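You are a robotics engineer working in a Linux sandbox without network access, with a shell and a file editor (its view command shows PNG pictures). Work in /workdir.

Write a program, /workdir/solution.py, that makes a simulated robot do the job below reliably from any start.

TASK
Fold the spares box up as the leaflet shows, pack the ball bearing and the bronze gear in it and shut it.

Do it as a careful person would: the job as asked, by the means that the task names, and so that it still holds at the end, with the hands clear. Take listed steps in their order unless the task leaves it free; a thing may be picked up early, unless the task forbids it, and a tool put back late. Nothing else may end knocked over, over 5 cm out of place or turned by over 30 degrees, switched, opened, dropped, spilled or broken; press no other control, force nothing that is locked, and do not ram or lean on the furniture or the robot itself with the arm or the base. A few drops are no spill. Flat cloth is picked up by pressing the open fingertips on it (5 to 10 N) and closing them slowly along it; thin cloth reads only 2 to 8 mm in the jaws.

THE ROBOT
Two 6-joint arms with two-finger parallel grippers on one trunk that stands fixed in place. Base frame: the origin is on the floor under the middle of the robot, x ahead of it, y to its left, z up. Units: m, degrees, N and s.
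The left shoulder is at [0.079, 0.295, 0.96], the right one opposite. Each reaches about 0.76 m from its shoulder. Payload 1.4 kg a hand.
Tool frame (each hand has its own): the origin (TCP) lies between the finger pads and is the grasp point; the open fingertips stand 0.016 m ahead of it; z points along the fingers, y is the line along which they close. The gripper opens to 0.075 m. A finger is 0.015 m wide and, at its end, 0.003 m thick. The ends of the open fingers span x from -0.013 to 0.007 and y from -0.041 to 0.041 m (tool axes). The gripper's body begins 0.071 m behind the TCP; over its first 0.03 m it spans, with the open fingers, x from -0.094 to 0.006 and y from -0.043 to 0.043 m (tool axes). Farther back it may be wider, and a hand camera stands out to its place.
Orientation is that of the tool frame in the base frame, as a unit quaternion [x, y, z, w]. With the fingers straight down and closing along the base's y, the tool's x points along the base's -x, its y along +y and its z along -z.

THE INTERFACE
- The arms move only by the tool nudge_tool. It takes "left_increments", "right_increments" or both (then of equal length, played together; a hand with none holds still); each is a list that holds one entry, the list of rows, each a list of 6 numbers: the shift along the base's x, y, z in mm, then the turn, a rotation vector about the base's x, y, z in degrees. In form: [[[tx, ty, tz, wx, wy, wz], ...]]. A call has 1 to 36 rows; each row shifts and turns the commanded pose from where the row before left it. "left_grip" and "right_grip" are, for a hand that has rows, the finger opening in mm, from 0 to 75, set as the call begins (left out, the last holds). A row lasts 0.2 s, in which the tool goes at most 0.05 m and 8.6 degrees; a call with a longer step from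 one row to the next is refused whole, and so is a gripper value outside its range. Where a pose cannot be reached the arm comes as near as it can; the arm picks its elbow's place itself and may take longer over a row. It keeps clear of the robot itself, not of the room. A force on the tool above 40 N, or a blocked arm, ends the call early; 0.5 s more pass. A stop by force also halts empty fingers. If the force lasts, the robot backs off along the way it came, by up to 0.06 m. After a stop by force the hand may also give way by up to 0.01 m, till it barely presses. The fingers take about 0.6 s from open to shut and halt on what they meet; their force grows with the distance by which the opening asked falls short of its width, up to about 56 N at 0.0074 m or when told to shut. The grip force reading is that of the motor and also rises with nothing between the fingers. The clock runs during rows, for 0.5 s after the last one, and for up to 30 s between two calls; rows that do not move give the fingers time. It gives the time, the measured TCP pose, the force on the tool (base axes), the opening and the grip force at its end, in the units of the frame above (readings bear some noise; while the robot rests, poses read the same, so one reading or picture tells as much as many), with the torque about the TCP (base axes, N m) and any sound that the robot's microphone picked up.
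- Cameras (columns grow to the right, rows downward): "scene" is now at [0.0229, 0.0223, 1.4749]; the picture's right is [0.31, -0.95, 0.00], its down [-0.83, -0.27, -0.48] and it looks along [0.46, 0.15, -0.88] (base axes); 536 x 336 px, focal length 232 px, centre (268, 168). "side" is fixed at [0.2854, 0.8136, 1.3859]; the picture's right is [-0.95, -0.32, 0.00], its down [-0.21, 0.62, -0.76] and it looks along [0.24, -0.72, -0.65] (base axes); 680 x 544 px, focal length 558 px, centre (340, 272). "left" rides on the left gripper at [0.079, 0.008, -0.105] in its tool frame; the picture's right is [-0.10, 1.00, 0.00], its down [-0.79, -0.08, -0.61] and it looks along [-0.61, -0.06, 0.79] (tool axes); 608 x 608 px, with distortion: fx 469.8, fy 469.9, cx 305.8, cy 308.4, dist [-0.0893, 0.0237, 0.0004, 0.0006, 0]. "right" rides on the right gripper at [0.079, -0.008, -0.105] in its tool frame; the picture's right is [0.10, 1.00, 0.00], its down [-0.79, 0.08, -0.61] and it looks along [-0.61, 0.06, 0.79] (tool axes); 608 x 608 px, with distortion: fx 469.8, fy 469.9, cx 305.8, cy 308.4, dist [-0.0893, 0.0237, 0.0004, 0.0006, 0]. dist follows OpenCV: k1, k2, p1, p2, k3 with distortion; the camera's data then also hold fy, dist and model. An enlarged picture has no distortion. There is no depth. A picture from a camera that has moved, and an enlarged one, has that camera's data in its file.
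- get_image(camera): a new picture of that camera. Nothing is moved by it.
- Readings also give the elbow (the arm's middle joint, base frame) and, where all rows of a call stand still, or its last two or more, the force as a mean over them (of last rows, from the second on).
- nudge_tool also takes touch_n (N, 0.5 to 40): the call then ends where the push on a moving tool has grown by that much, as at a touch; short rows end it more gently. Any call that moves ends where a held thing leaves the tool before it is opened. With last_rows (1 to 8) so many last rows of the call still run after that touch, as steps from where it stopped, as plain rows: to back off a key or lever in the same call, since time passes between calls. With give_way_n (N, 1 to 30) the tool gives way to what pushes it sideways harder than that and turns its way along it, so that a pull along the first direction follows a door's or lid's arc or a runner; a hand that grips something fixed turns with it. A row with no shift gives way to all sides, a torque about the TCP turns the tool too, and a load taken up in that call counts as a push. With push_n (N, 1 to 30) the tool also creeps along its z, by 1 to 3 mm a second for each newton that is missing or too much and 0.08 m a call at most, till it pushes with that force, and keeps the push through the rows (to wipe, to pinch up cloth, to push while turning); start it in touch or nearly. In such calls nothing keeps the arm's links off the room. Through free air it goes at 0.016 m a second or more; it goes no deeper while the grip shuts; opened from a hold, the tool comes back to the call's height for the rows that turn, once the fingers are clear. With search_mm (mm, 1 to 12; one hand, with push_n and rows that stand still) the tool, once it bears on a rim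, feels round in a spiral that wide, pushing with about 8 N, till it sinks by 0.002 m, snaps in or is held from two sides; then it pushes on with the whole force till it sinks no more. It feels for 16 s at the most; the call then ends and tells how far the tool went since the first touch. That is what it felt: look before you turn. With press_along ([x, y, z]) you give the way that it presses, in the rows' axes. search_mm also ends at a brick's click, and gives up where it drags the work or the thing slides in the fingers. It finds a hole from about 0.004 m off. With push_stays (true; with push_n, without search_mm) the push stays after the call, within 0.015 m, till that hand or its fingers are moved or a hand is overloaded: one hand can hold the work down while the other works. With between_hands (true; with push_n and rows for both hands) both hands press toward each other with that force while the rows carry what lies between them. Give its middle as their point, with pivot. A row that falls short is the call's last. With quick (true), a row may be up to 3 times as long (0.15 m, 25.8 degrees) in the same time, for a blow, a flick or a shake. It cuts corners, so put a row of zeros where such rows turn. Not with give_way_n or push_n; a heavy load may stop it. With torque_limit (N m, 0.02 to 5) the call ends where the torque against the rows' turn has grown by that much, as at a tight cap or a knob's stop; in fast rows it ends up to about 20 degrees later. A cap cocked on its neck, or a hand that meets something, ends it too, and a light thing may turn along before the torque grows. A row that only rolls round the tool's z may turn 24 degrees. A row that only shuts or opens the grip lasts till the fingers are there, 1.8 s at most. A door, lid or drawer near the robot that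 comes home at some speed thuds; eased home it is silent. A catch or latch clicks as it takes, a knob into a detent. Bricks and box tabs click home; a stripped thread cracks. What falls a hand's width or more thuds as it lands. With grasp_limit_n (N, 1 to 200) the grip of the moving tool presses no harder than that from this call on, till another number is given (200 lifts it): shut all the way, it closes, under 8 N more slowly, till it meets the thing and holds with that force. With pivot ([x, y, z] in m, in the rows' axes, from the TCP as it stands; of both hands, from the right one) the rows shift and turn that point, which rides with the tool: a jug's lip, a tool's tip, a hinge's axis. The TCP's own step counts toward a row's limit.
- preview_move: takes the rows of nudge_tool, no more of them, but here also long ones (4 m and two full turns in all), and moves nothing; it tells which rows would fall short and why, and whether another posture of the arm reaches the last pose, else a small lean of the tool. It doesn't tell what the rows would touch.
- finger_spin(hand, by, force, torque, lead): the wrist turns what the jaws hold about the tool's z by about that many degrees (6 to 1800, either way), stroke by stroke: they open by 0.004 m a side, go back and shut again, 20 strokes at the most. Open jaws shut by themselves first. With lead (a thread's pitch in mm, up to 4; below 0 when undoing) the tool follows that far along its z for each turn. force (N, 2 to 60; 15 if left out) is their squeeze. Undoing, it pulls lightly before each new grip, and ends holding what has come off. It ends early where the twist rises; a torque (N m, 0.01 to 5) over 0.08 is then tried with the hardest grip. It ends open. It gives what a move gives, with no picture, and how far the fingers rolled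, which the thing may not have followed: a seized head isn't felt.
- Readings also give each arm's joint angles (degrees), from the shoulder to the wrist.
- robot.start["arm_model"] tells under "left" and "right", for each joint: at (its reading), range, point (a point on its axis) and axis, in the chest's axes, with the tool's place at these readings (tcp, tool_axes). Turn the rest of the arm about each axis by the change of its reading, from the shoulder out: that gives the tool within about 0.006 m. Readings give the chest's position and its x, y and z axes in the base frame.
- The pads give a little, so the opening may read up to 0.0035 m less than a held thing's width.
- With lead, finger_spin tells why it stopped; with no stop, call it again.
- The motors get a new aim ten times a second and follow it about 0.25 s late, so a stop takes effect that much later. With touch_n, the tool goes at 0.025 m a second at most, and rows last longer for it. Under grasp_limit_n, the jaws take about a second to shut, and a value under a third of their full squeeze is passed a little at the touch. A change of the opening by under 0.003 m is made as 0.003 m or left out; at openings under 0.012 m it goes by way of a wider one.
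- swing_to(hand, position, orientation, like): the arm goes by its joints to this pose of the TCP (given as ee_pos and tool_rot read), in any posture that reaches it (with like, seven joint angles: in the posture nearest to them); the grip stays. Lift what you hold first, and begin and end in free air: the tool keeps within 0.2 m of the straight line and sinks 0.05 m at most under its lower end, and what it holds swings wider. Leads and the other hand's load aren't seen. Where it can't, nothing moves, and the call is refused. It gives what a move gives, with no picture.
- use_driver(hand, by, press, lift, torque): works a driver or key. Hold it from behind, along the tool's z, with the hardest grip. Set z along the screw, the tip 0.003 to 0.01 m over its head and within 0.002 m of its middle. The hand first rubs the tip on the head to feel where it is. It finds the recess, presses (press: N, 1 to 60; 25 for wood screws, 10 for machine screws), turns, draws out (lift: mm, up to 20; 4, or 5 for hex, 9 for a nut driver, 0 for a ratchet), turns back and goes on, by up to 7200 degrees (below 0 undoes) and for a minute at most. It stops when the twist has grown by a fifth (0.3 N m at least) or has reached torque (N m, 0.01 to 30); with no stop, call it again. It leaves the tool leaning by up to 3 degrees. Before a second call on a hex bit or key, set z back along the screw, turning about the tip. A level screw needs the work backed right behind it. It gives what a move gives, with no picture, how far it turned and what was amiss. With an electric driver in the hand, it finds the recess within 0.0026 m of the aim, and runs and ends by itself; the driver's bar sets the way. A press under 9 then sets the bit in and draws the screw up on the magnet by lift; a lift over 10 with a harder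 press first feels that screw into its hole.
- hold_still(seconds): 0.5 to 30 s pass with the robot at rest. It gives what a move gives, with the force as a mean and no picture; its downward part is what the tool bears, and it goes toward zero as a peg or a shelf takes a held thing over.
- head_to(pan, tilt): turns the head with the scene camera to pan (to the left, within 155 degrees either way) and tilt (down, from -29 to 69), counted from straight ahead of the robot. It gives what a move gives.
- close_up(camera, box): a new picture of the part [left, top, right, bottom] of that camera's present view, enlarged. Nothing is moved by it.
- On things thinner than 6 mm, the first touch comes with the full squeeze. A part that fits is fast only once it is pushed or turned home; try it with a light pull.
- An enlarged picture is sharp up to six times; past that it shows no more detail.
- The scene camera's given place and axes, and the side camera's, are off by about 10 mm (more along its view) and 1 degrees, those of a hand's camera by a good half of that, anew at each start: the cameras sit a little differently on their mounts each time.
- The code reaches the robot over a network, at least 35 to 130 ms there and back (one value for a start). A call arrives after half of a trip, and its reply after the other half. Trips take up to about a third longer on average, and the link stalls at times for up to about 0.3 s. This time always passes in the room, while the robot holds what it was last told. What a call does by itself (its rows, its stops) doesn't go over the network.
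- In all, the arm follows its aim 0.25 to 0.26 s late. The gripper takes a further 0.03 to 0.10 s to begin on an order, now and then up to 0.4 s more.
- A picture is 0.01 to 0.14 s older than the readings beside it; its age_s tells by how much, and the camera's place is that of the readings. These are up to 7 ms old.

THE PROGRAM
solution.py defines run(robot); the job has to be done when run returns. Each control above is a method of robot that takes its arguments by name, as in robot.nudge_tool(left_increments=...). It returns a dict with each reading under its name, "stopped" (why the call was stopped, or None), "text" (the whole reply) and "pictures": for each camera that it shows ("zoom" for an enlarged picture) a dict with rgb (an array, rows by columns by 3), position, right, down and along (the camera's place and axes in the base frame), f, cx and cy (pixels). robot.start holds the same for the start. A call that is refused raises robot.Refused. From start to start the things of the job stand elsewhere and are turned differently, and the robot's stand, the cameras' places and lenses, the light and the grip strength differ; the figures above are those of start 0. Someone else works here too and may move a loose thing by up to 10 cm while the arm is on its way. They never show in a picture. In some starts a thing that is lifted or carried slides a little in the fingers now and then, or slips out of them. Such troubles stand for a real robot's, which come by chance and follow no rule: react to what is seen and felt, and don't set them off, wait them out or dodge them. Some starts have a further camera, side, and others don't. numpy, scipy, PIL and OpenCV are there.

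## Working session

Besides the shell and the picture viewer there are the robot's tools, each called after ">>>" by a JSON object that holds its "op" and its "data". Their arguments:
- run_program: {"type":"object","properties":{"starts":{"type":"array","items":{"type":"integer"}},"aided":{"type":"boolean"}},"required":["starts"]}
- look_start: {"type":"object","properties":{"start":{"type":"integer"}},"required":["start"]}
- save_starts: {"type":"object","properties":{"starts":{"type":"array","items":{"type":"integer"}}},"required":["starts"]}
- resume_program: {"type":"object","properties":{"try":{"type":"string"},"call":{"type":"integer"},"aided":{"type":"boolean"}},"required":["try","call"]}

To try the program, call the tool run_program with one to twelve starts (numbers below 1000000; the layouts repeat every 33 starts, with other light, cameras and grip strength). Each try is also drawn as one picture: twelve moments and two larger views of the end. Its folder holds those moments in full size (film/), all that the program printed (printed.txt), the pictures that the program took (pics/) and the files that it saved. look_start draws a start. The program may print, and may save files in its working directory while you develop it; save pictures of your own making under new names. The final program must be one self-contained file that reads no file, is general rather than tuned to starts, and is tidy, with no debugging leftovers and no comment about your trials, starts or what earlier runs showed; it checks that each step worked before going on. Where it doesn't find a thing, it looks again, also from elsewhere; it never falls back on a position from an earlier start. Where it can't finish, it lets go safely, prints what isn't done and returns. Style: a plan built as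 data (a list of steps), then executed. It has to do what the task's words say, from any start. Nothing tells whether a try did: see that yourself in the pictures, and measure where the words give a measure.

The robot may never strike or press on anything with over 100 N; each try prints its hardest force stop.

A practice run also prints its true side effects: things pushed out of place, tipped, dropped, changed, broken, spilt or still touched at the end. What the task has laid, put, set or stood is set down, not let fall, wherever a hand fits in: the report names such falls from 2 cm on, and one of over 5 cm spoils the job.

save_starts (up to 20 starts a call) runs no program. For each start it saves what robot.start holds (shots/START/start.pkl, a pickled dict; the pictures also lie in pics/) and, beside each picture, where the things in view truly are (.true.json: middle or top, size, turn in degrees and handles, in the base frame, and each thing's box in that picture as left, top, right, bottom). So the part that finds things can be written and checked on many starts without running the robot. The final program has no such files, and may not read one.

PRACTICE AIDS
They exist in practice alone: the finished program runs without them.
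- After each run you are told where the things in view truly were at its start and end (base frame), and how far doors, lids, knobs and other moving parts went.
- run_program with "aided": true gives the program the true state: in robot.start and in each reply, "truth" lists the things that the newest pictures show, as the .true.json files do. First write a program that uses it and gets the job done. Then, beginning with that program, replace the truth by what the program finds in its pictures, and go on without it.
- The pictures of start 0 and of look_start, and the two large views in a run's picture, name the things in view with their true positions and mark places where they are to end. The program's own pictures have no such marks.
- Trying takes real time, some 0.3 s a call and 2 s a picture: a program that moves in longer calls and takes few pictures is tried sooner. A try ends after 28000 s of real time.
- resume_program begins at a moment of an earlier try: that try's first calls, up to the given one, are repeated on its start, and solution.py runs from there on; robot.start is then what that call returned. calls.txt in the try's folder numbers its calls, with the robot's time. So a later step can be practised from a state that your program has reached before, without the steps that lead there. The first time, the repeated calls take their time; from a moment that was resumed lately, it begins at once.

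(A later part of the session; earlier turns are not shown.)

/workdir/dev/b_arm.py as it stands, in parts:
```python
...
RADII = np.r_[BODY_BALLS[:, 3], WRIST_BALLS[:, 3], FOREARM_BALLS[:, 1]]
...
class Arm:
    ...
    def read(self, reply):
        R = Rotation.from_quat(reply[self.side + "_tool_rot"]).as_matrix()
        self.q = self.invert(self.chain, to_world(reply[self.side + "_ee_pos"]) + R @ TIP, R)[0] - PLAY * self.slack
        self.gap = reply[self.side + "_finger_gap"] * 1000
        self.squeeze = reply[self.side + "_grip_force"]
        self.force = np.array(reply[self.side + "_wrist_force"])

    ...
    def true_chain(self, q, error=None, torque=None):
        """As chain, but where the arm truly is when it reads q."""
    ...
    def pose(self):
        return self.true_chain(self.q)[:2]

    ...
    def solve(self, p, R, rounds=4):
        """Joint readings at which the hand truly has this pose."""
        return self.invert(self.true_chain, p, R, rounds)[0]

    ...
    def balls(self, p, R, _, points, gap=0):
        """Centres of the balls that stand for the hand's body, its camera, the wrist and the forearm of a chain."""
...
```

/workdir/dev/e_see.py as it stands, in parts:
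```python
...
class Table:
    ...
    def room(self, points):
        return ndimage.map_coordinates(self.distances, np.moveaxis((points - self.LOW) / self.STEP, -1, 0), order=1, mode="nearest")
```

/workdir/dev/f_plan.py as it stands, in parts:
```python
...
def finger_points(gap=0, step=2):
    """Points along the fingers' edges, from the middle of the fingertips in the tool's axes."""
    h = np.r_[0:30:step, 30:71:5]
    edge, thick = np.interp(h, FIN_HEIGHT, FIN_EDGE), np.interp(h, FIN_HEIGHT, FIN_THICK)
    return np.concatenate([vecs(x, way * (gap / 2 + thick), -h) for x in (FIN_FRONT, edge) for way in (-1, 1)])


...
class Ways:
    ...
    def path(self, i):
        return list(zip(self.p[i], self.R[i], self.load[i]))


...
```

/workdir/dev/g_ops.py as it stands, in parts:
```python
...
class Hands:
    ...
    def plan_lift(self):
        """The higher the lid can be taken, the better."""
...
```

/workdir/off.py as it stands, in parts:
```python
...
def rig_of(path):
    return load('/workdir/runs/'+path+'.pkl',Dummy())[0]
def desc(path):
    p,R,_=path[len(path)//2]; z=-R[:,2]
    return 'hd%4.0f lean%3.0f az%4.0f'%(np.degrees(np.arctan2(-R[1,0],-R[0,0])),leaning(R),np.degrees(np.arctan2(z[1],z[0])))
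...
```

```bash
cd /workdir; sed -n 290,470p dev/g_ops.py
```

```text
    def middle(name):
        return 13 * PANELS[name][2][0] * ("wing" in name)

    def pinch_holds(self, name):
        """Places along a crease, and level hands that close across it."""
        s, heading, lean = grid((0, 8, -8) if name == "wall top" else (0, 22, -22), (90, -90), (-8, -4, 0, 4, 8))
        level = self.box.crease(name)[1] @ rot(vecs(lean, 0, 0)) @ rot_z(heading) @ down(0)
        return s + self.middle(name), level, 1.2 - np.abs(lean) / 25 - np.abs(s) / 200

    def pinches(self, side, name, top):
        s, level, merit = self.pinch_holds(name)
        ways = [spanning(self.box, name, s, level, angle, force) for angle, force in ((0, 14), (top / 2, 10), (top, 5))]
        boxes = [self.box.folded({name: angle}) for angle in (0, 0, top / 2, top, top / 2)]
        return self.ways(side, [backed(ways[0])] + ways + [backed(ways[0], 80)], span(name) + vec(10, 0, 0, 0, 20), boxes,
                         carried(name), merit=merit, keep=1)

    def tighten(self, side, least, steps):
        """Shut the jaws in their smallest steps till they squeeze."""
        arm = self.rig.arms[side]
        for _ in range(steps):
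            if arm.squeeze < least:
                self.rig.grip(side, arm.opening - 3.05, rows=2)
        return arm.squeeze > 2

    def plan_pinch(self, name):
        """The more the hand can roll, the better. The choice's second part is that angle."""
        def rolled(top):
            choice = self.alone(lambda side: self.pinches(side, name, top))
            return choice._replace(score=min(choice.score + 0.3 * (choice.score > 0.3), (top - 10) / 36), second=top)

        return best_of(map(rolled, (52, 44, 38, 33, 28, 24)), 0.77)

    def lift_edge(self, side, name, s, level, top):
        """Pinch a flat panel between a finger pressed behind its crease and one at its edge, and turn it up.
        The finger keeps well off the narrow wall top, for the crease that gives first stays the softer one."""
        rig, arm, margin = self.rig, self.rig.arms[side], 3.5 * (name == "wall top")
        gap = span(name) + margin

        def at(angle, force=0, rise=0, shift=0):
            return spanning(self.box, name, s, level, angle, force, rise, shift - margin / 2)

        rig.go(side, at(0, rise=max(4, self.box.edge_height(name)), shift=-3), within=1.5, grip=gap + 18, grasp_limit_n=200)
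        with suppress(Failed):
            rig.go(side, at(0, shift=-3), at(0, 9, shift=-3), speed=12)
            for opening in gap + vec(12.6, 7.3, 2):
                rig.go(side, at(0, 9, shift=-5), grip=opening)
            shift = (arm.pose()[0] - at(0)[0]) @ self.box.crease(name)[1][:, 0]
            rig.go(side, at(0, 20, shift=shift), speed=12)
            held = self.tighten(side, 4, 3)
            for angle, force, least in ((2, 20, 11), (13, 19, 7), (28, 17, 5), (top, 27 - top / 3, 0)):
                if held:
                    rig.go(side, at(angle, force, shift=shift), speed=30)
                    held = self.tighten(side, least, 1)
        p, R = arm.pose()
        rig.go(side, (p + 3 * EZ, R), rest=1, grip=gap + 6)
        rig.go(side, (p + 14 * EZ, R), at(0, rise=32), grip=gap + 10)

    def pinch(self, name, choice):
        s, level = [part[choice.number] for part in self.pinch_holds(name)[:2]]
        self.enter(choice.side, choice.path[0], span(name) + 18)
        self.lift_edge(choice.side, name, s, level, choice.second)
        self.rig.go(choice.side, choice.path[-1])
        self.park(choice.side)

    # ---- folding a panel over

    def folds(self, side, name, top):
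        """Ways to push a panel whose edge is off the table over to this angle, and to let it come back."""
        R, s, start = HOLDS, self.middle(name), self.box.angles[name]
        if start < LOW_FOLD:
            start = np.clip(start, np.degrees(np.arcsin(10 / span(name))), 22)
        bite = min(span(name) * sind(start) - 1, 16)
        angles = [start, *np.linspace(start + 16, top, 2 + int((top - start) / 22)), 0.75 * top, SPRING * top - 15]
        boxes = [self.box.folded({name: angle}) for angle in angles]
        first, overhang = pushing(boxes[0], name, name, bite, s, R)
        ways = [(first[0] + 6 * self.box.crease(name)[1][:, 0], R)]
        for box, angle in zip(boxes[1:], angles[1:]):
            moment = 0.85 * bending(name, start, angle)
            thrust = moment / span(name) / np.tan(np.radians(np.clip(angle + 12 - overhang, 20, 90)))
            ways.append(pushing(box, name, name, np.interp(angle, (55, 95), (bite, 13)), s, R, moment, thrust[:, None])[0])
        ways = [backed(ways[0])] + ways[:-2] + [way[:2] for way in ways[-2:]] + [backed(ways[-1], 60, 3)]
        return self.ways(side, ways, 0, boxes[:1] + boxes + [self.box.folded({name: SPRING * top})], carried(name),
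                         merit=np.minimum(np.minimum(start + 8 - overhang, 3 * (bite - 3)) / 12, 1.3 - leaning(R) / 80))

    def plan_fold(self, name, top):
        parent, crease, out, _ = PANELS[name]
        depth = 130 if "side" in name else 122
        along = vec(-out[1], out[0])
        spots = [crease + (self.middle(name) + s) * along - far * vec(*out) for s in (0, 25, -25) for far in (depth, depth - 14)]
        boxes = [self.box, self.box.folded({name: 90})]
        return self.pair(lambda side: self.holds(side, spots, boxes, 17), lambda side: self.folds(side, name, top))

    def fold(self, name, top, dwell, choice):
        _, side, path, _, hold = choice
        rig = self.rig
        self.press(other(side), hold)
        self.enter(side, path[0], 0)
        rig.go(side, path[1], within=1.5)
        for way in path[2:-3]:
            rig.follow(side, [way], speed=30, most=4)
        p, R, load = path[-4]
        inward, force = self.box.folded({name: top}).panel(name)[1][:, 2], load
        for _ in range(5 * (dwell > 1)):
            behind = (p - rig.arms[side].pose()[0]) @ inward
            if behind > 1:
                force = force + push(min(0.3 * behind, 2) * inward)
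                rig.follow(side, [(p, R, force)], most=5)
        rig.go(side, (p, R, 0.6 * force))
        rig.wait(dwell)
        rig.arms[side].trim = np.zeros(6)
        rig.go(side, *path[-3:])
        self.park(side)
        self.lift(other(side), hold)

    # ---- the ears and the front wall

    def ear_sweeps(self, side, name, top):
        """Ways to push an ear round with the shut fingers, so low down at first that its wall stays as it is."""
        wall, start = PANELS[name][0], self.box.angles[name]
        angles = [start - 14, *np.linspace(start + 16, top, 6), 0.8 * top, SPRING * top - 14]
        boxes = [self.box.folded({name: angle, wall: self.box.angles[wall] + 14 * min(cosd(angle), 0)}) for angle in angles]
        ways, merit, length = [], [1.3 - leaning(HOLDS) / 100], extent(name)[0]
        above = [(55 * box.panel(wall)[1][:, 0]) for box in (boxes[0], boxes[-1])]
        for box, angle in zip(boxes, angles):
            origin, axes = box.panel(name)
            up = np.sign(axes[2, 1])
            r, h, n = np.moveaxis(FINGER_SKIN @ (inverse(HOLDS) @ axes).astype(np.float32), -1, 0)
            r, h = r + length - 11, h * up + 10
            lead = n - 2 * np.max([r - length, h - 43, 0.9 * (h - 33) + 0.45 * (r - length), 0 * r], 0)
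            weight = np.exp(lead - lead.max(1, keepdims=True))
            r, h = [(part * weight).sum(1) / weight.sum(1) for part in (r, h)]
            p = origin + vecs(length - 11, -13 * up, -CARD / 2 - lead.max(1)) @ axes.T
            p += np.maximum(8 - p[:, 2:] - lowest_corner(HOLDS)[:, 2:], 0) * up * axes[:, 1]
            ways.append((p, HOLDS, push(85 / r[:, None] * axes[:, 2] * (0 < len(ways) < 7))))
            merit += [(r - 22) / 10, (0.85 - h / r * cosd(max(angle, 0))) / 0.3]
        return self.ways(side, [(ways[0][0] + above[0], HOLDS)] + ways + [(ways[-1][0] + above[1], HOLDS)], 0,
                         [self.box] * 2 + boxes[1:] + [self.box.folded({name: SPRING * top})], [name] + carried("front wall"),
                         merit=np.min(merit, 0))

    def plan_ear(self, name):
        spots = [(x, -np.sign(PANELS[name][1][1]) * far) for x in (0, 40, -40) for far in (40, 100)]
        return self.pair(lambda side: self.holds(side, spots, [self.box]), lambda side: self.ear_sweeps(side, name, 145))

    def fold_ear(self, choice):
        _, side, path, _, hold = choice
        rig = self.rig
        self.press(other(side), hold)
        self.enter(side, path[0], 0)
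        rig.settle(side, within=2.5)
        rig.go(side, path[1], within=2)
        for way in path[2:-3]:
            rig.follow(side, [way], most=3)
        rig.wait(15)
        rig.arms[side].trim = np.zeros(6)
        rig.go(side, *path[-3:])
        self.park(side)
        self.lift(other(side), hold)

    def front_hands(self):
        """Places along the front crease, and hands that close across it, by how far they lean outward."""
        s, heading, slant = grid((0, 10, -10), (90, -90), np.arange(-12, 13, 6))
        axes = self.box.crease("front wall")[1]
        return (s, lambda lean: axes @ rot(vecs(0, lean, 0)) @ rot(vecs(slant, 0, 0)) @ rot_z(heading) @ down(0),
                1.25 - np.abs(slant) / 40 - np.abs(s) / 100)

    def front_box(self, wall, top, inner):
        return self.box.folded({"front wall": wall, "wall top": top, "inner wall": inner})

    def roll_stages(self):
        """The stages of RAISING and TURNING that are still ahead. A wall that has sprung back curled is pushed upright
        by the outer finger instead."""
        wall, top, inner = [self.box.angles[name] for name in carried("front wall")]
        if top + inner > 72:
            righting = [(39 * cosd(angle), 1 + 39 * sind(angle), 75, 30, (force, 0))
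                        for angle, force in zip(np.linspace(wall, 90, 3), (0.5, 2.5, 4))]
            return [], [*righting, (0, 40, 55, 30, (4, 0)), (0, 40, 37, 30, (4, 1)), (0, 37, 34, 20, (3, 3)), *TURNING[2:]]
        inner = max(inner, 10 - top)
        return [((angles[0], top + angles[1], inner + 1.4 * angles[2]), *rest) for angles, *rest in RAISING if angles[0] > wall + 6], TURNING

    def roll_gaps(self):
        return [stage[2] for stages in self.roll_stages() for stage in stages]
```

```bash
cd /workdir; ls runs/094_start5 | tail -32; cat runs/094_start5/printed.txt | tail -20 | cut -c1-300; cat dev/b_arm.py
```

```text
v0682.pkl
v0682.png
v0696.pkl
v0696.png
v0732.pkl
v0732.png
v0742.pkl
v0742.png
v0765.pkl
v0765.png
v0799.pkl
v0799.png
v0809.pkl
v0809.png
v0832.pkl
v0832.png
v0855.pkl
v0855.png
v0888.pkl
v0888.png
v0915.pkl
v0915.png
v0935.pkl
v0935.png
v0959.pkl
v0959.png
v0981.pkl
v0981.png
v1009.pkl
v1009.png
v1019.pkl
v1019.png
# ---------------------------------------------------------------- arms

JOINTS = [0, 1, 3, 4, 5, 6]
TIP = vec(0, 0, 16)                    # middle of the fingertips, in the tool frame
WRIST = vec(-44, 0, -182.3)            # where the last two joints' axes meet, from the fingertips
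WRIST_LINK = 74.0
MOST_LAG = 95                          # a command much farther from the tool counts as a blocked arm
SENSE = {"left": vec(-1, 1, 1, 1, 1, -1), "right": vec(1, 1, 1, 1, -1, 1)}
MASSES = vec(0, 1.3, 1.0, 0.45, 0.4, 0.7)
# Balls (x, y, z, radius) that stand for the hand's body and camera in the tool's axes, and for the wrist in its own.
BODY_BALLS = np.array([(x, way * y, z, r) for way in (-1, 1) for x, y, z, r in
                       ((-95, 24, -83, 10), (0, 26, -78, 8), (-74, 40, -106, 8), (-20, 40, -106, 8))]
                      + [(-20, 0, -50, 12), (-44, 0, -105, 36), (-44, 0, -160, 28), (87, 0, -137, 14), (44, 0, -132, 9)], float)
WRIST_BALLS = np.array([(-8, 0, -8, 30), (25, 0, 0, 29), (73, 0, 3, 31), (68, 0, -23, 32), (4, 0, -65, 49)], float)
FOREARM_BALLS = np.array([(55, 26), (148, 27), (225, 45)], float)
RADII = np.r_[BODY_BALLS[:, 3], WRIST_BALLS[:, 3], FOREARM_BALLS[:, 1]]
WIDE_RADII = RADII + np.r_[np.zeros(len(RADII) - 3), 20, 30, 25]  # the robot keeps farther from its own forearms
STIFFNESS = vec(80, 80, 80, 10, 10, 10) * np.pi / 180 * 1000     # N mm per degree
SAG = vec(0, -0.15, -0.2, -0.05, -0.05, -0.08)                    # middle of the band in which friction holds a joint
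FRICTION = vec(0.58, 0.48, 0.45, 0.8, 0.93, 0.8)                  # half its width, which grows with the joint's load
FRICTION_PER_LOAD = vec(0, 0.115, 0.1, 0, 0, 0)
LINK_FLEX = 0.1                                                   # share of a joint's yielding that its link adds
PLAY = vec(0.16, 0.04, 0, 0.05, 0.1, 0.12)                        # how far a link trails its motor
# Error model: joint offsets, joint flex under weight, shift and tilt of the shoulder, shift and tilt of the camera.
ERROR_MEAN = np.r_[[0] * 6, 0, 0, 0.1, 0.6, 1.0, 0.5, 0, 0, 0, 0, -1.2, 0, [0] * 6]
ERROR_SIGMA = np.r_[1, 1, 1, 1.5, 2, 2, 0.01, 0.1, 0.2, 0.4, 0.4, 0.5, 12, 12, 6, 0.4, 0.4, 1.5, 5, 5, 5, 0.7, 0.7, 0.7]


class Arm:
    """Kinematics of one arm, the errors of its readings, and the state of its command."""

    def __init__(self, start, side):
        model = start["arm_model"][side]
        chest = to_world(start["chest position"])
        self.side = side
        self.q0 = np.array(model["at"])[JOINTS]
        self.limits = np.array(model["range"])[JOINTS]
        self.points = np.array(model["point"])[JOINTS] * 1000 + chest
        self.axes = unit(np.array(model["axis"])[JOINTS])
        self.spins = cross(np.eye(3), self.axes[:, None])
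        self.R0 = Rotation.from_matrix(np.array(model["tool_axes"]).T).as_matrix()
        self.tip0 = np.array(model["tcp"]) * 1000 + chest + self.R0 @ TIP
        view = View(start["pictures"][side])
        self.camera = self.R0.T @ (view.p - to_world(start[side + "_ee_pos"])) - TIP, self.R0.T @ view.R
        self.error = ERROR_MEAN.copy()
        self.sightings = []
        self.views, self.tips_seen = [], None
        self.sag = SAG.copy()
        self.slack = np.zeros(6)
        self.q = self.q0.copy()
        self.read(start)
        self.command = self.q.copy()
        self.wanted = self.q.copy()
        self.offset = np.zeros(6)
        self.trim = np.zeros(6)
        self.give = np.zeros(6)
        self.goal = None
        self.exact = True
        self.opening = self.gap

    def read(self, reply):
        R = Rotation.from_quat(reply[self.side + "_tool_rot"]).as_matrix()
        self.q = self.invert(self.chain, to_world(reply[self.side + "_ee_pos"]) + R @ TIP, R)[0] - PLAY * self.slack
        self.gap = reply[self.side + "_finger_gap"] * 1000
        self.squeeze = reply[self.side + "_grip_force"]
        self.force = np.array(reply[self.side + "_wrist_force"])

    def chain(self, q):
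        """Fingertip place, tool axes, joint axes and joint places for the joint angles q."""
        change = np.radians(q - self.q0)[..., None, None]
        turns = np.eye(3) + np.sin(change) * self.spins + (1 - np.cos(change)) * (self.spins @ self.spins)
        R, point = turns[..., 0, :, :], self.points[0]
        axes, points = np.empty((2, *q.shape, 3))
        for i, link in enumerate(np.diff(np.r_[self.points, [self.tip0]], axis=0)):
            if i:
                R = R @ turns[..., i, :, :]
            axes[..., i, :], points[..., i, :] = (R.reshape(-1, 3) @ self.axes[i]).reshape(R.shape[:-1]), point
            point = point + (R.reshape(-1, 3) @ link).reshape(R.shape[:-1])
        return point, (R.reshape(-1, 3) @ self.R0).reshape(R.shape), axes, points

    def weight_torque(self, q):
        p, R, axes, points = self.chain(q)
        centres = (points + np.roll(points, -1, -2)) / 2
        centres[..., 4, :], centres[..., 5, :] = points[..., 5, :], p + R @ [-35, 0, -100]
        beyond = np.triu(np.ones((6, 6))) * MASSES
        return dot(cross(beyond @ centres - beyond.sum(1)[:, None] * points, -0.00981 * EZ), axes)

    def true_chain(self, q, error=None, torque=None):
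        """As chain, but where the arm truly is when it reads q."""
        e = self.error if error is None else error
        torque = self.weight_torque(q) if torque is None else torque
        p, R, axes, points = self.chain(q + e[:6] + e[6:12] * torque)
        tilt, foot = rot(e[15:18]), self.points[0]
        return ((p - foot) @ tilt.T + foot + e[12:15], tilt @ R, axes @ tilt.T,
                (points - foot) @ tilt.T + foot + e[12:15])

    def pose(self):
        return self.true_chain(self.q)[:2]

    def plane_angles(self, p, R):
        """Joint angles in closed form, but for their zeros. Places in the arm's plane are complex: up + i out."""
        shoulder = self.points[1] - self.points[0]
        upper, fore = norm(np.diff(self.points[1:4], axis=0))
        wrist, fingers = p + R @ WRIST - self.points[0], R[..., 2]
        out = unit(wrist * [1, 1, 0])
        across = cross(EZ, out)
        pitch = np.arctan2(-dot(fingers, out), -fingers[..., 2]) + np.pi
        span = (wrist[..., 2] - shoulder[2] + 1j * (dot(wrist, out) - norm(shoulder[:2]))
                - WRIST_LINK * np.exp(1j * pitch))
        bend = np.arccos(np.clip((abs(span) ** 2 - upper ** 2 - fore ** 2) / (2 * upper * fore), -1, 1))
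        lift = np.angle(span) - np.angle(upper + fore * np.exp(1j * bend))
        pin = cross(across, fingers)
        return np.degrees(vecs(np.arctan2(out[..., 1], out[..., 0]), lift, bend, pitch - lift - bend,
                               np.arcsin(dot(fingers, across)), np.arctan2(-dot(pin, R[..., 1]), dot(pin, R[..., 0]))))

    def invert(self, chain, p, R, rounds=4):
        zeros = self.q0 - SENSE[self.side] * self.plane_angles(self.tip0, self.R0)
        aim_p, aim_R = p, R
        for _ in range(rounds):
            q = zeros + SENSE[self.side] * self.plane_angles(aim_p, aim_R)
            pq, Rq = chain(q)[:2]
            aim_p, aim_R = aim_p + p - pq, R @ inverse(Rq) @ aim_R
        return q, norm(p - pq)

    def margin(self, q):
        """How far a posture is from the joints' limits and from the stretched arm."""
        return np.minimum(np.minimum(q - self.limits[:, 0], self.limits[:, 1] - q).min(-1), q[..., 2] - 22)

    def solve(self, p, R, rounds=4):
        """Joint readings at which the hand truly has this pose."""
        return self.invert(self.true_chain, p, R, rounds)[0]

    def yielding(self, q, load):
        """How far the joints give way under a load (force, torque)."""
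        p, _, axes, points = self.chain(q)
        return (dot(cross(axes, p[..., None, :] - points), load[..., None, :3])
                + dot(axes, load[..., None, 3:])) / STIFFNESS

    def lag(self, q, ahead):
        """How far from the tool's centre a command lies that is so far ahead of the joints."""
        (p0, R0), (p1, R1) = self.chain(q)[:2], self.chain(q + ahead)[:2]
        return norm(p1 - p0 - (R1 - R0) @ TIP)

    def balls(self, p, R, _, points, gap=0):
        """Centres of the balls that stand for the hand's body, its camera, the wrist and the forearm of a chain."""
        wrist, bend, elbow = p + R @ WRIST, points[..., 3, :], points[..., 2, :]
        across, link = unit(cross(EZ, wrist - points[..., 0, :])), unit(wrist - bend)
        body = BODY_BALLS[:, :3] + np.sign(BODY_BALLS[:, :3]) * EY * gap / 3
        return np.concatenate([p[..., None, :] + body @ inverse(R),
                               wrist[..., None, :] + WRIST_BALLS[:, :3] @ np.stack([cross(link, across), across, link], -2),
                               bend[..., None, :] + FOREARM_BALLS[:, :1] * unit(elbow - bend)[..., None, :]], -2)

    def mount(self, error=None):
        e = self.error if error is None else error
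        return self.camera[0] + e[18:21], rot(e[21:24]) @ self.camera[1]

    def camera_pose(self, q, error=None, torque=None):
        p, R = self.true_chain(q, error, torque)[:2]
        offset, turn = self.mount(error)
        return p + R @ offset, R @ turn

    def joints_of(self, view):
        """The joint readings that belong to a picture of this arm's camera."""
        R = view.R @ self.camera[1].T
        return self.invert(self.chain, view.p - R @ self.camera[0], R)[0] - PLAY * self.slack

    def calibrate(self):
        """Fit the error model to the camera poses and fingertips seen so far."""
        torques = [self.weight_torque(q) for q, *_ in self.sightings]
        lever = self.camera[1].T @ -self.camera[0]

        def misses(e):
            out = [(e - ERROR_MEAN) / ERROR_SIGMA]
            for (q, p, R, weight), torque in zip(self.sightings, torques):
                pc, Rc = self.camera_pose(q, e, torque)
                out.append(weight @ np.r_[R.T @ (pc + Rc @ lever - p) - lever, rotvec(R.T @ Rc)])
            if self.tips_seen is not None:
                view, corners, pixels = self.tips_seen
                offset, turn = self.mount(e)
                out.append((view.pixels((corners - offset) @ turn) - pixels).ravel() / 0.6)
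            return np.concatenate(out)

        self.error = least_squares(misses, self.error, x_scale=ERROR_SIGMA, loss="soft_l1", f_scale=2.5, max_nfev=8).x

    def friction(self, q):
        return FRICTION + FRICTION_PER_LOAD * np.abs(self.weight_torque(q))

    def aim(self, q, load):
        """The command that brings the joints on to q through their friction and exerts a load (force, torque)."""
        give = self.yielding(q, load)
        step = q - self.wanted + LINK_FLEX * (give - self.give)
        share = 1 - np.exp(-np.abs(step) / (0.08 if load[2] > -8 else 0.3))
        self.offset += (self.sag + np.sign(step) * self.friction(q) - self.offset) * share
        self.slack += (np.sign(step) - self.slack) * share
        self.wanted, self.give = q, give
        ahead = self.offset + self.trim + give
        return q + ahead * min(1, MOST_LAG / (self.lag(q, ahead) + 1))

    def learn_sag(self):
        """After a free move: learn from how far the moving joints stayed behind their command."""
        self.offset = self.command - self.q
        surprise = self.offset - self.sag - np.sign(self.slack) * self.friction(self.q)
        self.sag += 0.12 * np.clip(surprise, -0.5, 0.5) * (np.abs(self.slack) > 0.95)
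        self.wanted = self.q.copy()

    def correct(self, q):
        """The command that takes up the last small way to q."""
        p, _, axes, points = self.chain(q)
        step = q - self.q
        way = np.sign(step) * (np.linalg.norm(cross(axes, p - points), axis=1) * np.radians(np.abs(step)) > 0.35)
        edge = self.sag + way * (self.friction(q) - 0.08)
        self.offset = self.command - self.q
        self.offset = np.where((edge - self.offset) * way > 0, edge, self.offset)
        self.slack = np.where(way != 0, way, self.slack)
        self.wanted = q
        return self.q + step * np.abs(way) + self.offset

    def row_to(self, command):
        (p0, R0), (p1, R1) = self.chain(self.command)[:2], self.chain(command)[:2]
        self.command = command
        return np.r_[p1 - R1 @ TIP - p0 + R0 @ TIP, rotvec(R1 @ R0.T)]
```

View /workdir/runs/094_start5/end.jpg

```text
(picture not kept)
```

```bash
cd /workdir; python3 -c "
import cv2
a=cv2.imread('runs/094_start5/end.jpg')[200:380,300:540]
cv2.imwrite('/tmp/z.png',cv2.resize(a,None,fx=4,fy=4,interpolation=cv2.INTER_CUBIC))"; cat dev/f_plan.py; ls runs/094_start5/k*; cat dev/x_dbg.py
```

```text
# ---------------------------------------------------------------- choosing how to hold the hands

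# A finger by height over its tip: where its sloping edge lies along the tool's x, and how thick it is.
FIN_HEIGHT, FIN_EDGE, FIN_THICK = np.array([(0, -5.5, 2.5), (16, -20, 6), (26, -30, 8), (36, -40, 12), (56, -62, 21), (71, -95, 27)]).T
FIN_FRONT = 6.5
PARKED = {"left": (vec(290, 330, 190), down(0, (-20, 0, 0))), "right": (vec(290, -330, 190), down(0, (-20, 0, 0)))}
AWAY = {"left": (vec(240, 430, 190), down(25, (-20, 0, 0))), "right": (vec(260, -340, 270), down(0, (-35, 0, 0)))}
HOLDS = np.array([down(heading, lean * vec(cosd(way), sind(way), 0)) for heading in range(0, 360, 15)
                  for lean in (0, 12, 24, 36, 48) for way in range(0, 360, 30) if lean or not way])

FINGER_SKIN = np.array([(x, way * np.interp(h, FIN_HEIGHT, FIN_THICK), -h) for h in range(0, 56, 3) for way in (-1, 1)
                        for x in np.linspace(FIN_FRONT, np.interp(h, FIN_HEIGHT, FIN_EDGE), 4 + h // 3)], np.float32)


def finger_points(gap=0, step=2):
    """Points along the fingers' edges, from the middle of the fingertips in the tool's axes."""
    h = np.r_[0:30:step, 30:71:5]
    edge, thick = np.interp(h, FIN_HEIGHT, FIN_EDGE), np.interp(h, FIN_HEIGHT, FIN_THICK)
    return np.concatenate([vecs(x, way * (gap / 2 + thick), -h) for x in (FIN_FRONT, edge) for way in (-1, 1)])


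def lowest(R, gap=0):
    """The hand's lowest point, from the middle of the fingertips."""
    points = finger_points(gap) @ inverse(R)
    weight = np.exp(points[..., 2].min(-1, keepdims=True) - points[..., 2]) ** 3
    return (points * weight[..., None]).sum(-2) / weight.sum(-1)[..., None]


def hand_distances(p, R, gap, points):
    """For each pose, how near the fingers and the gripper's body come to these points."""
    X = inverse(R).astype(np.float32) @ points.T.astype(np.float32) - turned(inverse(R), p).astype(np.float32)[..., None]
    x, y, h = X[:, 0], np.abs(X[:, 1]), -X[:, 2]
    body = np.maximum(np.maximum(np.abs(x + 45) - 53, y - 44), np.abs(h - 98) - 27)
    y -= gap / 2
    near = (x < FIN_FRONT + 12) & (y > -12) & (y < 20 + h / 3) & (h > -12) & (h < 83)
    x, y, h, fingers = x[near], y[near], h[near], np.full_like(body, 12)
    fingers[near] = np.max([x - FIN_FRONT, 0.74 * (np.interp(h, FIN_HEIGHT, FIN_EDGE) - x),
                            y - np.interp(h, FIN_HEIGHT, FIN_THICK), -y, -h, h - 71], 0)
    return fingers.min(1), body.min(1)


def rating(marks):
    return marks.min(0) + 0.1 * marks.mean(0) - 0.1


class Ways:
    """Possible paths of one hand, rated: 1 is ample room everywhere, below 0 won't do.

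    A path begins and ends in free air. p, R and load run over the paths and their waypoints; gaps and boxes give
    the opening and the box's state at each waypoint; the fingers may touch the panels named in touched."""

    def __init__(self, arm, scene, p, R, load, gaps, boxes, touched, merit=1, keep=150):
        count, length = p.shape[:2]
        R, load = np.broadcast_to(R, (count, length, 3, 3)), np.broadcast_to(load, (count, length, 6))
        gaps, merit = np.broadcast_to(gaps, length), np.broadcast_to(merit, count)
        on_table = np.where((load[..., 2] < -5) & (p[..., 2] < 12), p[..., 0], np.inf).min(1)
        merit = np.minimum(merit, (on_table - scene.table.front - 4) / 10)
        index = np.flatnonzero(merit > 0)
        index = index[arm.margin(arm.solve(p[index, length // 2], R[index, length // 2], 1)) > 0]
        q = arm.solve(p[index], R[index], 2)
        forced = q + arm.yielding(q, load[index])
        marks = [merit[index], (np.minimum(arm.margin(q), arm.margin(forced)).min(1) - 4) / 14,
                 (MOST_LAG - arm.lag(q, forced - q).max(1)) / 15]
        marks = np.minimum(marks + [np.full(len(q), 1.3)], 1.3)
        park = arm.solve(*PARKED[arm.side])
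        postures = np.concatenate([park + np.c_[[0.4, 0.6, 0.8]] * (q[:, :1] - park), q,
                                   park + np.c_[[0.8, 0.6, 0.4]] * (q[:, -1:] - park)], 1)
        stages = [(k + 3, gaps[i], scene.obstacles(boxes[i], touched if 0 < k < length - 1 else ()))
                  for k in sorted(range(-3, length + 3), key=lambda k: abs(k - length / 2)) for i in [np.clip(k, 0, length - 1)]]
        order, best = np.argsort(-rating(marks)), np.zeros(0, int)
        for first in range(0, min(len(order), 1200), 200):
            batch = order[first:first + 200]
            bar = np.clip(rating(marks[:, best[-1]]), -0.3, 0.9) if len(best) == keep else -0.3
            for k, gap, obstacles in stages:
                batch = batch[rating(marks[:, batch]) > bar]
                if len(batch):
                    marks[-1, batch] = np.minimum(marks[-1, batch], self.clearance(arm, scene, postures[batch, k], gap, obstacles))
            best = np.r_[best, batch]
            best = best[np.argsort(-rating(marks[:, best]))[:keep]]
            if len(best) == keep and rating(marks[:, best[-1]]) > 0.9:
                break
        self.side, self.index, self.score, self.marks = arm.side, index[best], rating(marks[:, best]), marks.T[best]
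        self.p, self.R, self.load = p[self.index], R[self.index], load[self.index]
        self.balls = arm.balls(*arm.chain(np.concatenate([q[best], forced[best, 1:-1], postures[best][:, [1, 2, -3, -2]]], 1)), gaps.max())

    @staticmethod
    def clearance(arm, scene, q, gap, obstacles):
        p, R, axes, points = arm.true_chain(q)
        balls = arm.balls(p, R, axes, points)
        fingers = finger_points(gap)
        marks = [((balls[..., 2] - RADII).min(1) - 6) / 12, (scene.table.room(balls) - RADII).min(1) / 20,
                 (p[:, 2] + (R[:, 2] @ fingers[fingers[:, 2] < -20].T).min(1) - 4) / 6]
        for points, finger_room in zip(obstacles, (2.5, -20)):
            if len(points):
                fingers, body = hand_distances(p, R, gap, points)
                rest = cKDTree(points).query(balls[:, 10:], distance_upper_bound=80)[0] - RADII[10:]
                marks += [(fingers - finger_room) / 6, (body - 4) / 10, (rest.min(1) - 8) / 15]
        return np.min(marks, 0)

    def path(self, i):
        return list(zip(self.p[i], self.R[i], self.load[i]))


def best_pair(holder, worker):
    """The best paths of a hand that holds still and one that works: their rating and their numbers."""
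    best, length = (-9, 0, 0), holder.p.shape[1]
    still = holder.balls[:, [length - 2, 2 * length - 3]]
    rooms = cKDTree(still.reshape(-1, 3)).query(worker.balls, distance_upper_bound=175)[0] - WIDE_RADII
    owner, _, kind = np.nonzero(rooms < 105)
    balls = worker.balls[rooms < 105].astype(np.float32)
    for n, i in enumerate(np.argsort(np.arange(len(holder.score)) % 7, kind="stable")):
        if best[0] > 0.9 or n > 60:
            break
        if holder.score[i] <= best[0]:
            continue
        rest = worker.score[owner] > best[0]
        own, others = still[i].reshape(-1, 3).astype(np.float32), balls[rest]
        squares = dot(own, own)[:, None] + np.einsum("ij,ij->i", others, others) - 2 * own @ others.T
        room = (np.sqrt(np.abs(squares)) - np.tile(WIDE_RADII, 2).astype(np.float32)[:, None]).min(0) - WIDE_RADII[kind[rest]]
        score = np.minimum(worker.score, holder.score[i])
        np.minimum.at(score, owner[rest][room < 35], (room[room < 35] - 8) / 20)
        if score.max() > best[0]:
            best = score.max(), i, score.argmax()
    return best


runs/094_start5/k0000.pkl
runs/094_start5/k0008.pkl
runs/094_start5/k0078.pkl
runs/094_start5/k0146.pkl
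runs/094_start5/k0177.pkl
runs/094_start5/k0267.pkl
runs/094_start5/k0346.pkl
runs/094_start5/k0417.pkl
runs/094_start5/k0471.pkl
runs/094_start5/k0488.pkl
runs/094_start5/k0533.pkl
runs/094_start5/k0551.pkl
runs/094_start5/k0582.pkl
runs/094_start5/k0732.pkl
runs/094_start5/k0765.pkl
runs/094_start5/k0799.pkl
runs/094_start5/k0855.pkl
runs/094_start5/k0888.pkl
runs/094_start5/k0915.pkl
runs/094_start5/k0981.pkl
runs/094_start5/k1009.pkl
runs/094_start5/k1019.pkl
runs/094_start5/k1025.pkl
import pickle, copy, os, time
T0=time.time()
np.set_printoptions(precision=1, suppress=True, linewidth=200)
LOG=open('log.txt','w')
def log(*a): print(*a,file=LOG,flush=True)
LOC={'spares box':(0,0),'spares box lid':(0,193.2),'spares box inner wall':(0,-150.8),'spares box front wall':(0,-99.1),'spares box back wall':(0,99.2),'spares box lid flap':(0,282.5),'spares box left side':(-99.2,0),'spares box right side':(99.2,0),'spares box wall top':(0,-125.1),'spares box left back ear':(-99,98.7),'spares box right back ear':(99,98.7),'spares box left front ear':(-99,-101.7),'spares box right front ear':(99,-101.7),'spares box left lid wing':(-89,196.2),'spares box right lid wing':(89,196.2)}
def truth_flat(truth):
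    T={t['name']:t for t in truth}
    A=np.array([complex(*LOC[k]) for k in LOC if k in T]); B=np.array([complex(*T[k]['centre'][:2]) for k in LOC if k in T])*1000
    yaw=np.angle(((B-B.mean())*np.conj(A-A.mean())).sum()); c=B.mean()-A.mean()*np.exp(1j*yaw)
    return vec(c.real,c.imag,0),np.degrees(yaw)
SHORT={'right side':'RS','left side':'LS','right back ear':'RBE','left back ear':'LBE','right front ear':'RFE','left front ear':'LFE','front wall':'FW','wall top':'TOP','inner wall':'IW','back wall':'BW','lid':'LID','lid flap':'FLAP','right lid wing':'RW','left lid wing':'LW'}
class Spy:
    """wraps robot: counts calls, keeps truth"""
    def __init__(s,robot,n=0): s.r=robot; s.start=robot.start; s.n=n; s.T={}; s.take(robot.start)
    def take(s,r):
        s.fresh=set()
        for t in r.get('truth') or []: s.T[t['name']]=t; s.fresh.add(t['name'])
        if 'clock' in r: s.clock=r['clock']
        for l in r['text'].split('\n'):
            if any(w in l.lower() for w in('sound','heard','click','thud','microph')): log('   ##',l)
    def __getattr__(s,name):
        def f(**kw):
            r=getattr(s.r,name)(**kw); s.n+=1; s.take(r)
            if r.get('stopped'): log('   ## STOPPED',r['stopped'])
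            return r
        return f
    def state(s):
        o=[]
        b=s.T.get('spares box')
        if b: o.append('box %s %s%s%s'%(to_world(b['centre']).round().astype(int).tolist(),b['yaw'],' tilt %s'%b['tilt'] if b['tilt'] else '','' if 'spares box' in s.fresh else '?'))
        for k,v in SHORT.items():
            t=s.T.get('spares box '+k)
            if t and abs(t['now'])>0.5: o.append('%s %.0f%s'%(v,t['now'],'' if 'spares box '+k in s.fresh else '?'))
        return ' '.join(o)
def save(obj,rig,name):
    r=rig.robot; rig.robot=None
    def strip(o): return o
    import io
    class P(pickle.Pickler):
        def reducer_override(s,o):
            if type(o).__name__ in CLASSES and not isinstance(o,type): return (list,(),None,iter(['@',type(o).__name__,o.__dict__]))
            return NotImplemented
    with open(name+'.pkl','wb') as f: P(f).dump((obj,r.n,r.T))
    rig.robot=r
CLASSES=('Arm','View','Rig','Box','Bench','Table')
def load(path,robot):
    obj,n,T=pickle.load(open(path,'rb')); memo={}
    def fix(o):
        if isinstance(o,list) and len(o)==3 and isinstance(o[0],str) and o[0]=='@':
            if id(o) not in memo:
                c=globals()[o[1]]; x=c.__new__(c); memo[id(o)]=x; x.__dict__.update(fix(o[2]))
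            return memo[id(o)]
        if isinstance(o,dict): return {k:fix(v) for k,v in o.items()}
        if isinstance(o,list): return [fix(v) for v in o]
        if isinstance(o,tuple): return tuple(fix(v) for v in o)
        return o
    spy=Spy(robot,n); spy.T={**T,**spy.T}
    return fix(obj),spy
def truth_box(spy,old=None):
    """Box from the newest truth"""
    T=spy.T; ang={k:T['spares box '+k]['now'] for k in PANELS if 'spares box '+k in T}
    b=Box((0,0),0,ang); A=[];B=[]
    for k in PANELS:
        n='spares box'+('' if k=='base' else ' '+k)
        if n in spy.fresh:
            x,y=LOC[n]; p=b.at(k,x,y,1.5); A.append(complex(*p[:2])); B.append(complex(*T[n]['centre'][:2])*1000)
    A=np.array(A);B=np.array(B)
    if len(A)<4: return old
    yaw=np.angle(((B-B.mean())*np.conj(A-A.mean())).sum()); c=B.mean()-A.mean()*np.exp(1j*yaw)
    return Box((c.real,c.imag),np.degrees(yaw),ang)
def tipforce(arm):
    """force at the tips from joint deflection, assuming a point contact"""
    p,R,axes,points=arm.chain(arm.q); J=cross(axes,p-points); w=1/(STIFFNESS*arm.friction(arm.q))
    return np.linalg.lstsq(J*w[:,None],(arm.command-arm.q-arm.sag)*STIFFNESS*w,rcond=None)[0]
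def desc(path):
    p,R=path[len(path)//2][:2]; z=-R[:,2]
    return 'hd%4.0f lean%3.0f az%4.0f'%(np.degrees(np.arctan2(-R[1,0],-R[0,0])),leaning(R),np.degrees(np.arctan2(z[1],z[0])))
DEBUG=0
def why(H,side,path,gaps,boxes,touched):
    """per-stage marks of one path"""
    arm=H.rig.arms[side]; gaps=np.broadcast_to(gaps,len(path))
    for k,((p,R,l),gap,box) in enumerate(zip(path,gaps,boxes)):
        q=arm.solve(p[None],R[None]); P,RR,ax,pts=arm.true_chain(q); balls=arm.balls(P,RR,ax,pts); f=finger_points(gap)
        o=['q',q[0].round(),'table %.0f(%d)'%((balls[0,:,2]-RADII).min(),(balls[0,:,2]-RADII).argmin()),'room %.0f(%d)'%((H.table.room(balls)[0]-RADII).min(),(H.table.room(balls)[0]-RADII).argmin()),'fin %.0f'%(P[:,2]+(RR[:,2]@f[f[:,2]<-20].T).min(1))[0]]
        for points in H.obstacles(box,touched if 0<k<len(path)-1 else ()):
            if len(points):
                a,b=hand_distances(P,RR,gap,points); r=cKDTree(points).query(balls[0,10:])[0]-RADII[10:]
                o.append('| f%.0f b%.0f r%.0f(%d)'%(a[0],b[0],r.min(),r.argmin()+10))
        print('  ',k,*o)
def explain(H,fn,n=1):
    old=H.ways
    def ways(side,w,gaps,boxes,touched,**o):
        r=old(side,w,gaps,boxes,touched,**o); print(side,len(r.score),r.score[:3],r.marks[:1]*1.0)
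        if not len(r.score):
            P,R,l=stacked(w); m=np.broadcast_to(o.get('merit',1),len(P)); arm=H.rig.arms[side]; mg=arm.margin(arm.solve(P,R)).min(1)
            i=np.argmax(np.minimum(m,(mg-4)/14)); print('merit',m[i],m.max(),'margin',mg[i],desc(list(zip(P[i],R[i],l[i])))); why(H,side,list(zip(P[i],R[i],l[i])),gaps,boxes,touched)
        for i in range(min(n,len(r.score))): print(desc(r.path(i))); why(H,side,r.path(i),gaps,boxes,touched)
        return r
    H.ways=ways
    try: return fn()
    finally: del H.ways
```

View /tmp/z.png

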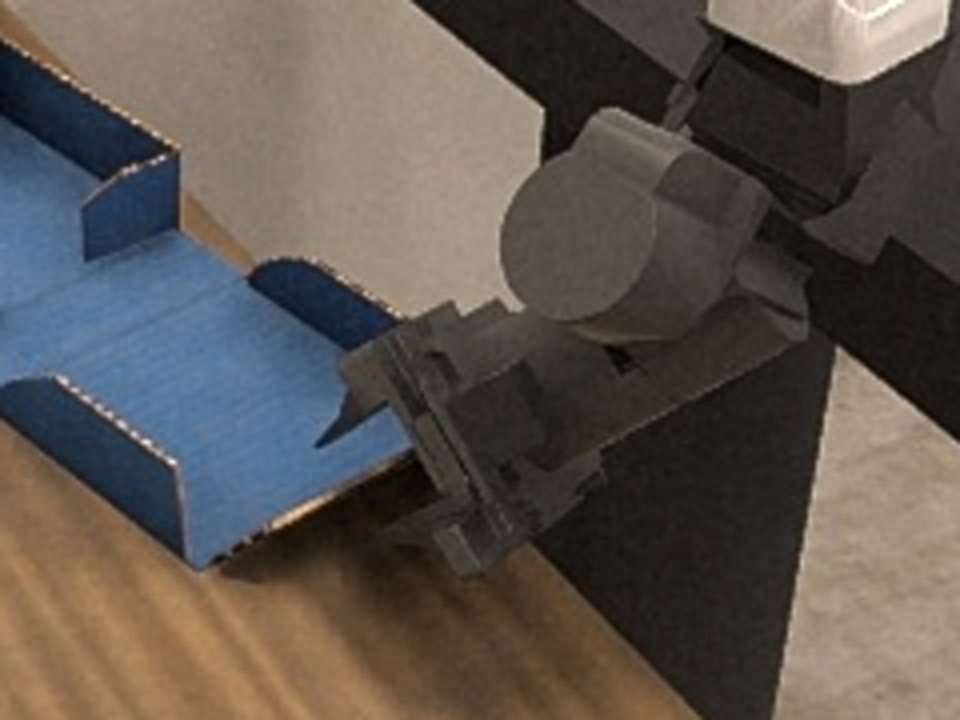

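```bash
cd /workdir; cat off.py | head -30; cat > /tmp/a.py <<'E'
import sys; sys.argv=['x']
exec(open('/workdir/off.py').read())
E
cat fake.py; cat mk.sh env.sh
```

```text
"""offline: load a saved rig for IK checks"""
import sys,os
os.chdir('/tmp')
src=''.join(open('/workdir/'+f).read() for f in open('/workdir/env.sh').read().split('"')[1].split())
exec(src)
class Dummy:
    start={'text':''}
def rig_of(path):
    return load('/workdir/runs/'+path+'.pkl',Dummy())[0]
def desc(path):
    p,R,_=path[len(path)//2]; z=-R[:,2]
    return 'hd%4.0f lean%3.0f az%4.0f'%(np.degrees(np.arctan2(-R[1,0],-R[0,0])),leaning(R),np.degrees(np.arctan2(z[1],z[0])))
exec(open('/workdir/dev/x_dbg.py').read())
"""planning-only dry run: python3 fake.py start..."""
import os,sys; os.environ['OMP_NUM_THREADS']='1'; os.environ['OPENBLAS_NUM_THREADS']='1'
exec(open('/workdir/off.py').read())
import json
def log(*a): print(*a,flush=True)
class Fake:
    n=0; clock=0; T={}
    Refused=KeyError
    def __init__(s,n): s.start=pickle.load(open(f'/workdir/shots/{n}/start.pkl','rb'))
def send(s,commands,grips=None,**o):
    for side,g in (grips or {}).items(): s.arms[side].opening=g; s.arms[side].gap=g if g else 53 if s.holding else 0; s.arms[side].squeeze=10
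    for side,c in commands.items(): a=s.arms[side]; a.command=c[-1]; a.q=a.wanted.copy()
    s.robot.n+=1; s.robot.clock+=0.5+0.2*len(c)
Rig.send=send; Rig.holding=False; Rig.settle=lambda *a,**k:None; Rig.hand_view=lambda *a:None
def wait(s,t): s.robot.clock+=t
Rig.wait=wait
def survey(s,pan):
    import glob
    T=[t for f in glob.glob(f'/workdir/shots/{N}/pics/*.true.json') for t in (lambda j: j if isinstance(j,list) else j['things'])(json.load(open(f)))]
    c,yaw=truth_flat(T); s.box=Box(c,yaw); T={t['name']:t for t in T}
    s.things={n:to_world(T[n]['centre'])*[1,1,0] for n in THINGS if n in T}
    for n in THINGS: s.things.setdefault(n,vec(400+100*len(s.things),-380,0))
    v=View(s.rig.robot.start['pictures']['scene']); s.table=Table.__new__(Table)
    tp=[t for k,t in T.items() if 'table' in k or 'bench' in k]
    s.table.front=FRONT.get(N,280); s.table.end=-480; cells=Table.LOW+10*np.stack(np.indices((100,140,50)),-1); x,y,z=np.moveaxis(cells,-1,0)
    filled=(x<175)&(z<145)|(x>800)|(y<-480)
    s.table.distances=10*(ndimage.distance_transform_edt(~filled)-0.5); s.park()
    log('START',N,s.box.centre,'%.0f'%yaw,s.things)
FRONT={}
Bench.survey=survey
def look(s,e): s.box=e
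Bench.look=look; Bench.find_things=lambda s:None; Bench.locate_head=lambda s:True
def calibrate(s,poses):
    for a in s.rig.arms.values(): a.sightings+=[0]*len(poses); a.tips_seen=(1,)
Bench.calibrate=calibrate; Bench.sees=lambda s,name,*a: s.things[name]
_take=Bench.take
def take(s,name,sees,c):
    s.rig.holding=True; _take(s,name,sees,c); s.rig.holding=False; p,R,_=c.path[-2]; s.things[name]=(p+R@PAD)*[1,1,0]
Bench.take=take
_slide=Bench.slide
def slide(s,c): _slide(s,c)
def look(s,e):
    for n,p in s.things.items():
        if s.inside(p,70): s.things[n]=e.centre+rot_z(e.yaw-s.box.yaw)@(p-s.box.centre)
    s.box=e
Bench.look=look
_roll=Bench.roll
def roll(s,c): _roll(s,c); s.rig.clicks=2
Bench.roll=roll
def fn_name(f):
    a=''
    while hasattr(f,'func'): a=' '.join(SHORT.get(x,str(x)) for x in f.args if isinstance(x,(str,int,float))); f=f.func
    return f.__name__+' '+a
_att=Bench.attempt
def attempt(s,act,*a):
    c=a[-1]
    if c.side and fn_name(act)[:3]!='act': print('%s:%.2f%s'%(fn_name(act).strip().replace(' ','_')[:12],c.score,c.side[0].upper()),end=' ',flush=True)
    _att(s,act,*a)
Bench.attempt=attempt
_bp=Bench.best_place
def best_place(s,st,plan):
    t=time.time(); r=_bp(s,st,plan); print('\n [place %.2f (%.0f %.0f %.0f) %.0fs]'%(r[0],*r[1].centre[:2],r[1].yaw,time.time()-t),end=' '); return r
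Bench.best_place=best_place
def dry(n):
    global N,B; N=n; t=time.time(); B=Bench(Rig(Fake(N)))
    for step in build_plan(B):
        if not execute(B,step) and step.needed: print('\nNOT DONE',step.title,B.box.centre,B.box.yaw,B.things); break
    print('\nsim %.0f s, calls %d, cpu %.0f'%(B.rig.robot.clock,B.rig.robot.n,time.time()-t))
if __name__=='__main__':
    for n in sys.argv[1:]: dry(int(n))
#!/bin/bash
cd /workdir; cat "$@" > solution.py; python3 -m py_compile solution.py
LIB="dev/a_head.py dev/b_arm.py dev/c_view.py dev/d_rig.py dev/e_box.py dev/e_see.py dev/f_plan.py dev/g_ops.py dev/h_job.py"
```

```bash
cd /workdir; cat > /tmp/a.py <<'E'
exec(open('/workdir/off.py').read())
B,_=rig_of('094_start5/k1019'); B.rig.robot=None
c=B.plan_lift(); print(c.score,c.side,desc(c.path))
for p,R,l in c.path[:3]:
    f=finger_points(40); z=p[2]+f@R[2]; print(p,'lowest',z.min(),f[z.argmin()])
a=B.rig.arms[c.side]; q=a.solve(*c.path[1][:2]); print(q); bl=a.balls(*a.true_chain(q)); print(np.c_[bl,RADII])
B2,_=rig_of('094_start5/k1025'); a=B2.rig.arms['left']; p,R=a.pose(); print('now',p,a.q,a.force,a.gap); f=finger_points(a.gap); z=p[2]+f@R[2]; print(z.min()); print(B.table.front, B.table.room(bl)-RADII)
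E
python3 /tmp/a.py; grep -n "class Table" -A45 dev/e_see.py
```

```text
0.8858724568605195 left hd  13 lean 32 az-170
[384.4 253.3  77.7] lowest 60.35743243371574 [ 6.5 22.5  0. ]
[408.9 236.6  14.3] lowest -3.030843733998406 [ 6.5 22.5  0. ]
[411.9 222.9  79.4] lowest 65.77887252983489 [ 6.5 22.5  0. ]
[-10.6  29.3 153.2 -40.3  56.5  27.5]
[[431.9 304.  121.2  10. ]
 [363.5 251.2  81.3   8. ]
 [404.  291.3 138.    8. ]
 [363.1 263.3 116.4   8. ]
 [424.3 339.4  89.7  10. ]
 [355.3 289.5  47.2   8. ]
 [391.3 350.3  85.5   8. ]
 [350.5 322.3  63.9   8. ]
 [392.3 268.6  54.3  12. ]
 [375.6 304.8  99.1  36. ]
 [340.7 328.6 134.3  28. ]
 [256.2 250.8  67.2  14. ]
 [291.9 270.9  81.2   9. ]
 [315.4 336.3 149.5  30. ]
 [345.2 341.7 164.8  29. ]
 [383.1 348.5 193.6  31. ]
 [362.8 344.9 210.2  32. ]
 [288.  331.6 200.7  49. ]
 [267.9 328.4 258.7  26. ]
 [248.5 325.5 349.7  27. ]
 [232.5 323.2 424.9  45. ]]
now [397.6 237.7  18.4] [-12.4  27.5 154.1 -36.7  54.2  28.2] [-1.7  0.8  2.8] 39.9
0.9010456692866207
332.0 [246.9 180.5 221.  180.1 239.3 172.3 208.3 167.5 205.3 164.6 137.7  67.2 107.9 110.7 143.1 183.8 168.2  78.7 122.9 191.9 241.8]
170:class Table:
171-    """The table's front edge and right end, and the room that the robot's body and all that stands about leave over it."""
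172-
173-    LOW, STEP = vec(-100, -700, 0), 10
174-
175-    def __init__(self, view, tints, box, things):
176-        top = Overhead(view, (170, -700), (900, 700), 5)
177-        seen = top.cardness(tints)
178-        x, wood = top.places[0, :, 0], ndimage.binary_opening(seen < -0.65, np.ones((3, 3)))
179-        self.front = np.percentile(x[wood[80:200].argmax(1)], 40) + 12
180-        known = ndimage.binary_dilation(sketch(box, top) > 0, iterations=3)
181-        for place in things:
182-            known |= norm(top.places - place) < 50
183-        taken = ndimage.binary_opening(~wood & ~known, np.ones((2, 2))) & (x > self.front + 15)
184-        first = np.where(taken.any(1), taken.argmax(1), len(x) - 1)
185-        light = top.rgb.sum(-1)
186-        pale = ndimage.maximum_filter1d(light, 5)[np.arange(len(first)), first] > 1.3 * np.median(light[wood])
187-        lean = 0.4 * ndimage.median_filter(pale * 1.0, 9)
188-        cells = self.LOW + self.STEP * np.stack(np.indices((100, 140, 50)), -1)
189-        beyond = taken[:, (x > self.front + 15) & (x < self.front + 200)].mean(1) > 0.8
190-        self.end = top.places[np.flatnonzero(np.r_[True, beyond[1:70]])[-1], 0, 1]
191-        x_, y, z = np.moveaxis(cells, -1, 0)
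192-        filled = (x_ >= (x[first][::2, None] + lean[::2, None] * z)) & (z < 330) | (x_ < 175) & (z < 145) | (y < self.end)
193-        self.distances = self.STEP * (ndimage.distance_transform_edt(~filled) - 0.5)
194-
195-    def room(self, points):
196-        return ndimage.map_coordinates(self.distances, np.moveaxis((points - self.LOW) / self.STEP, -1, 0), order=1, mode="nearest")
```

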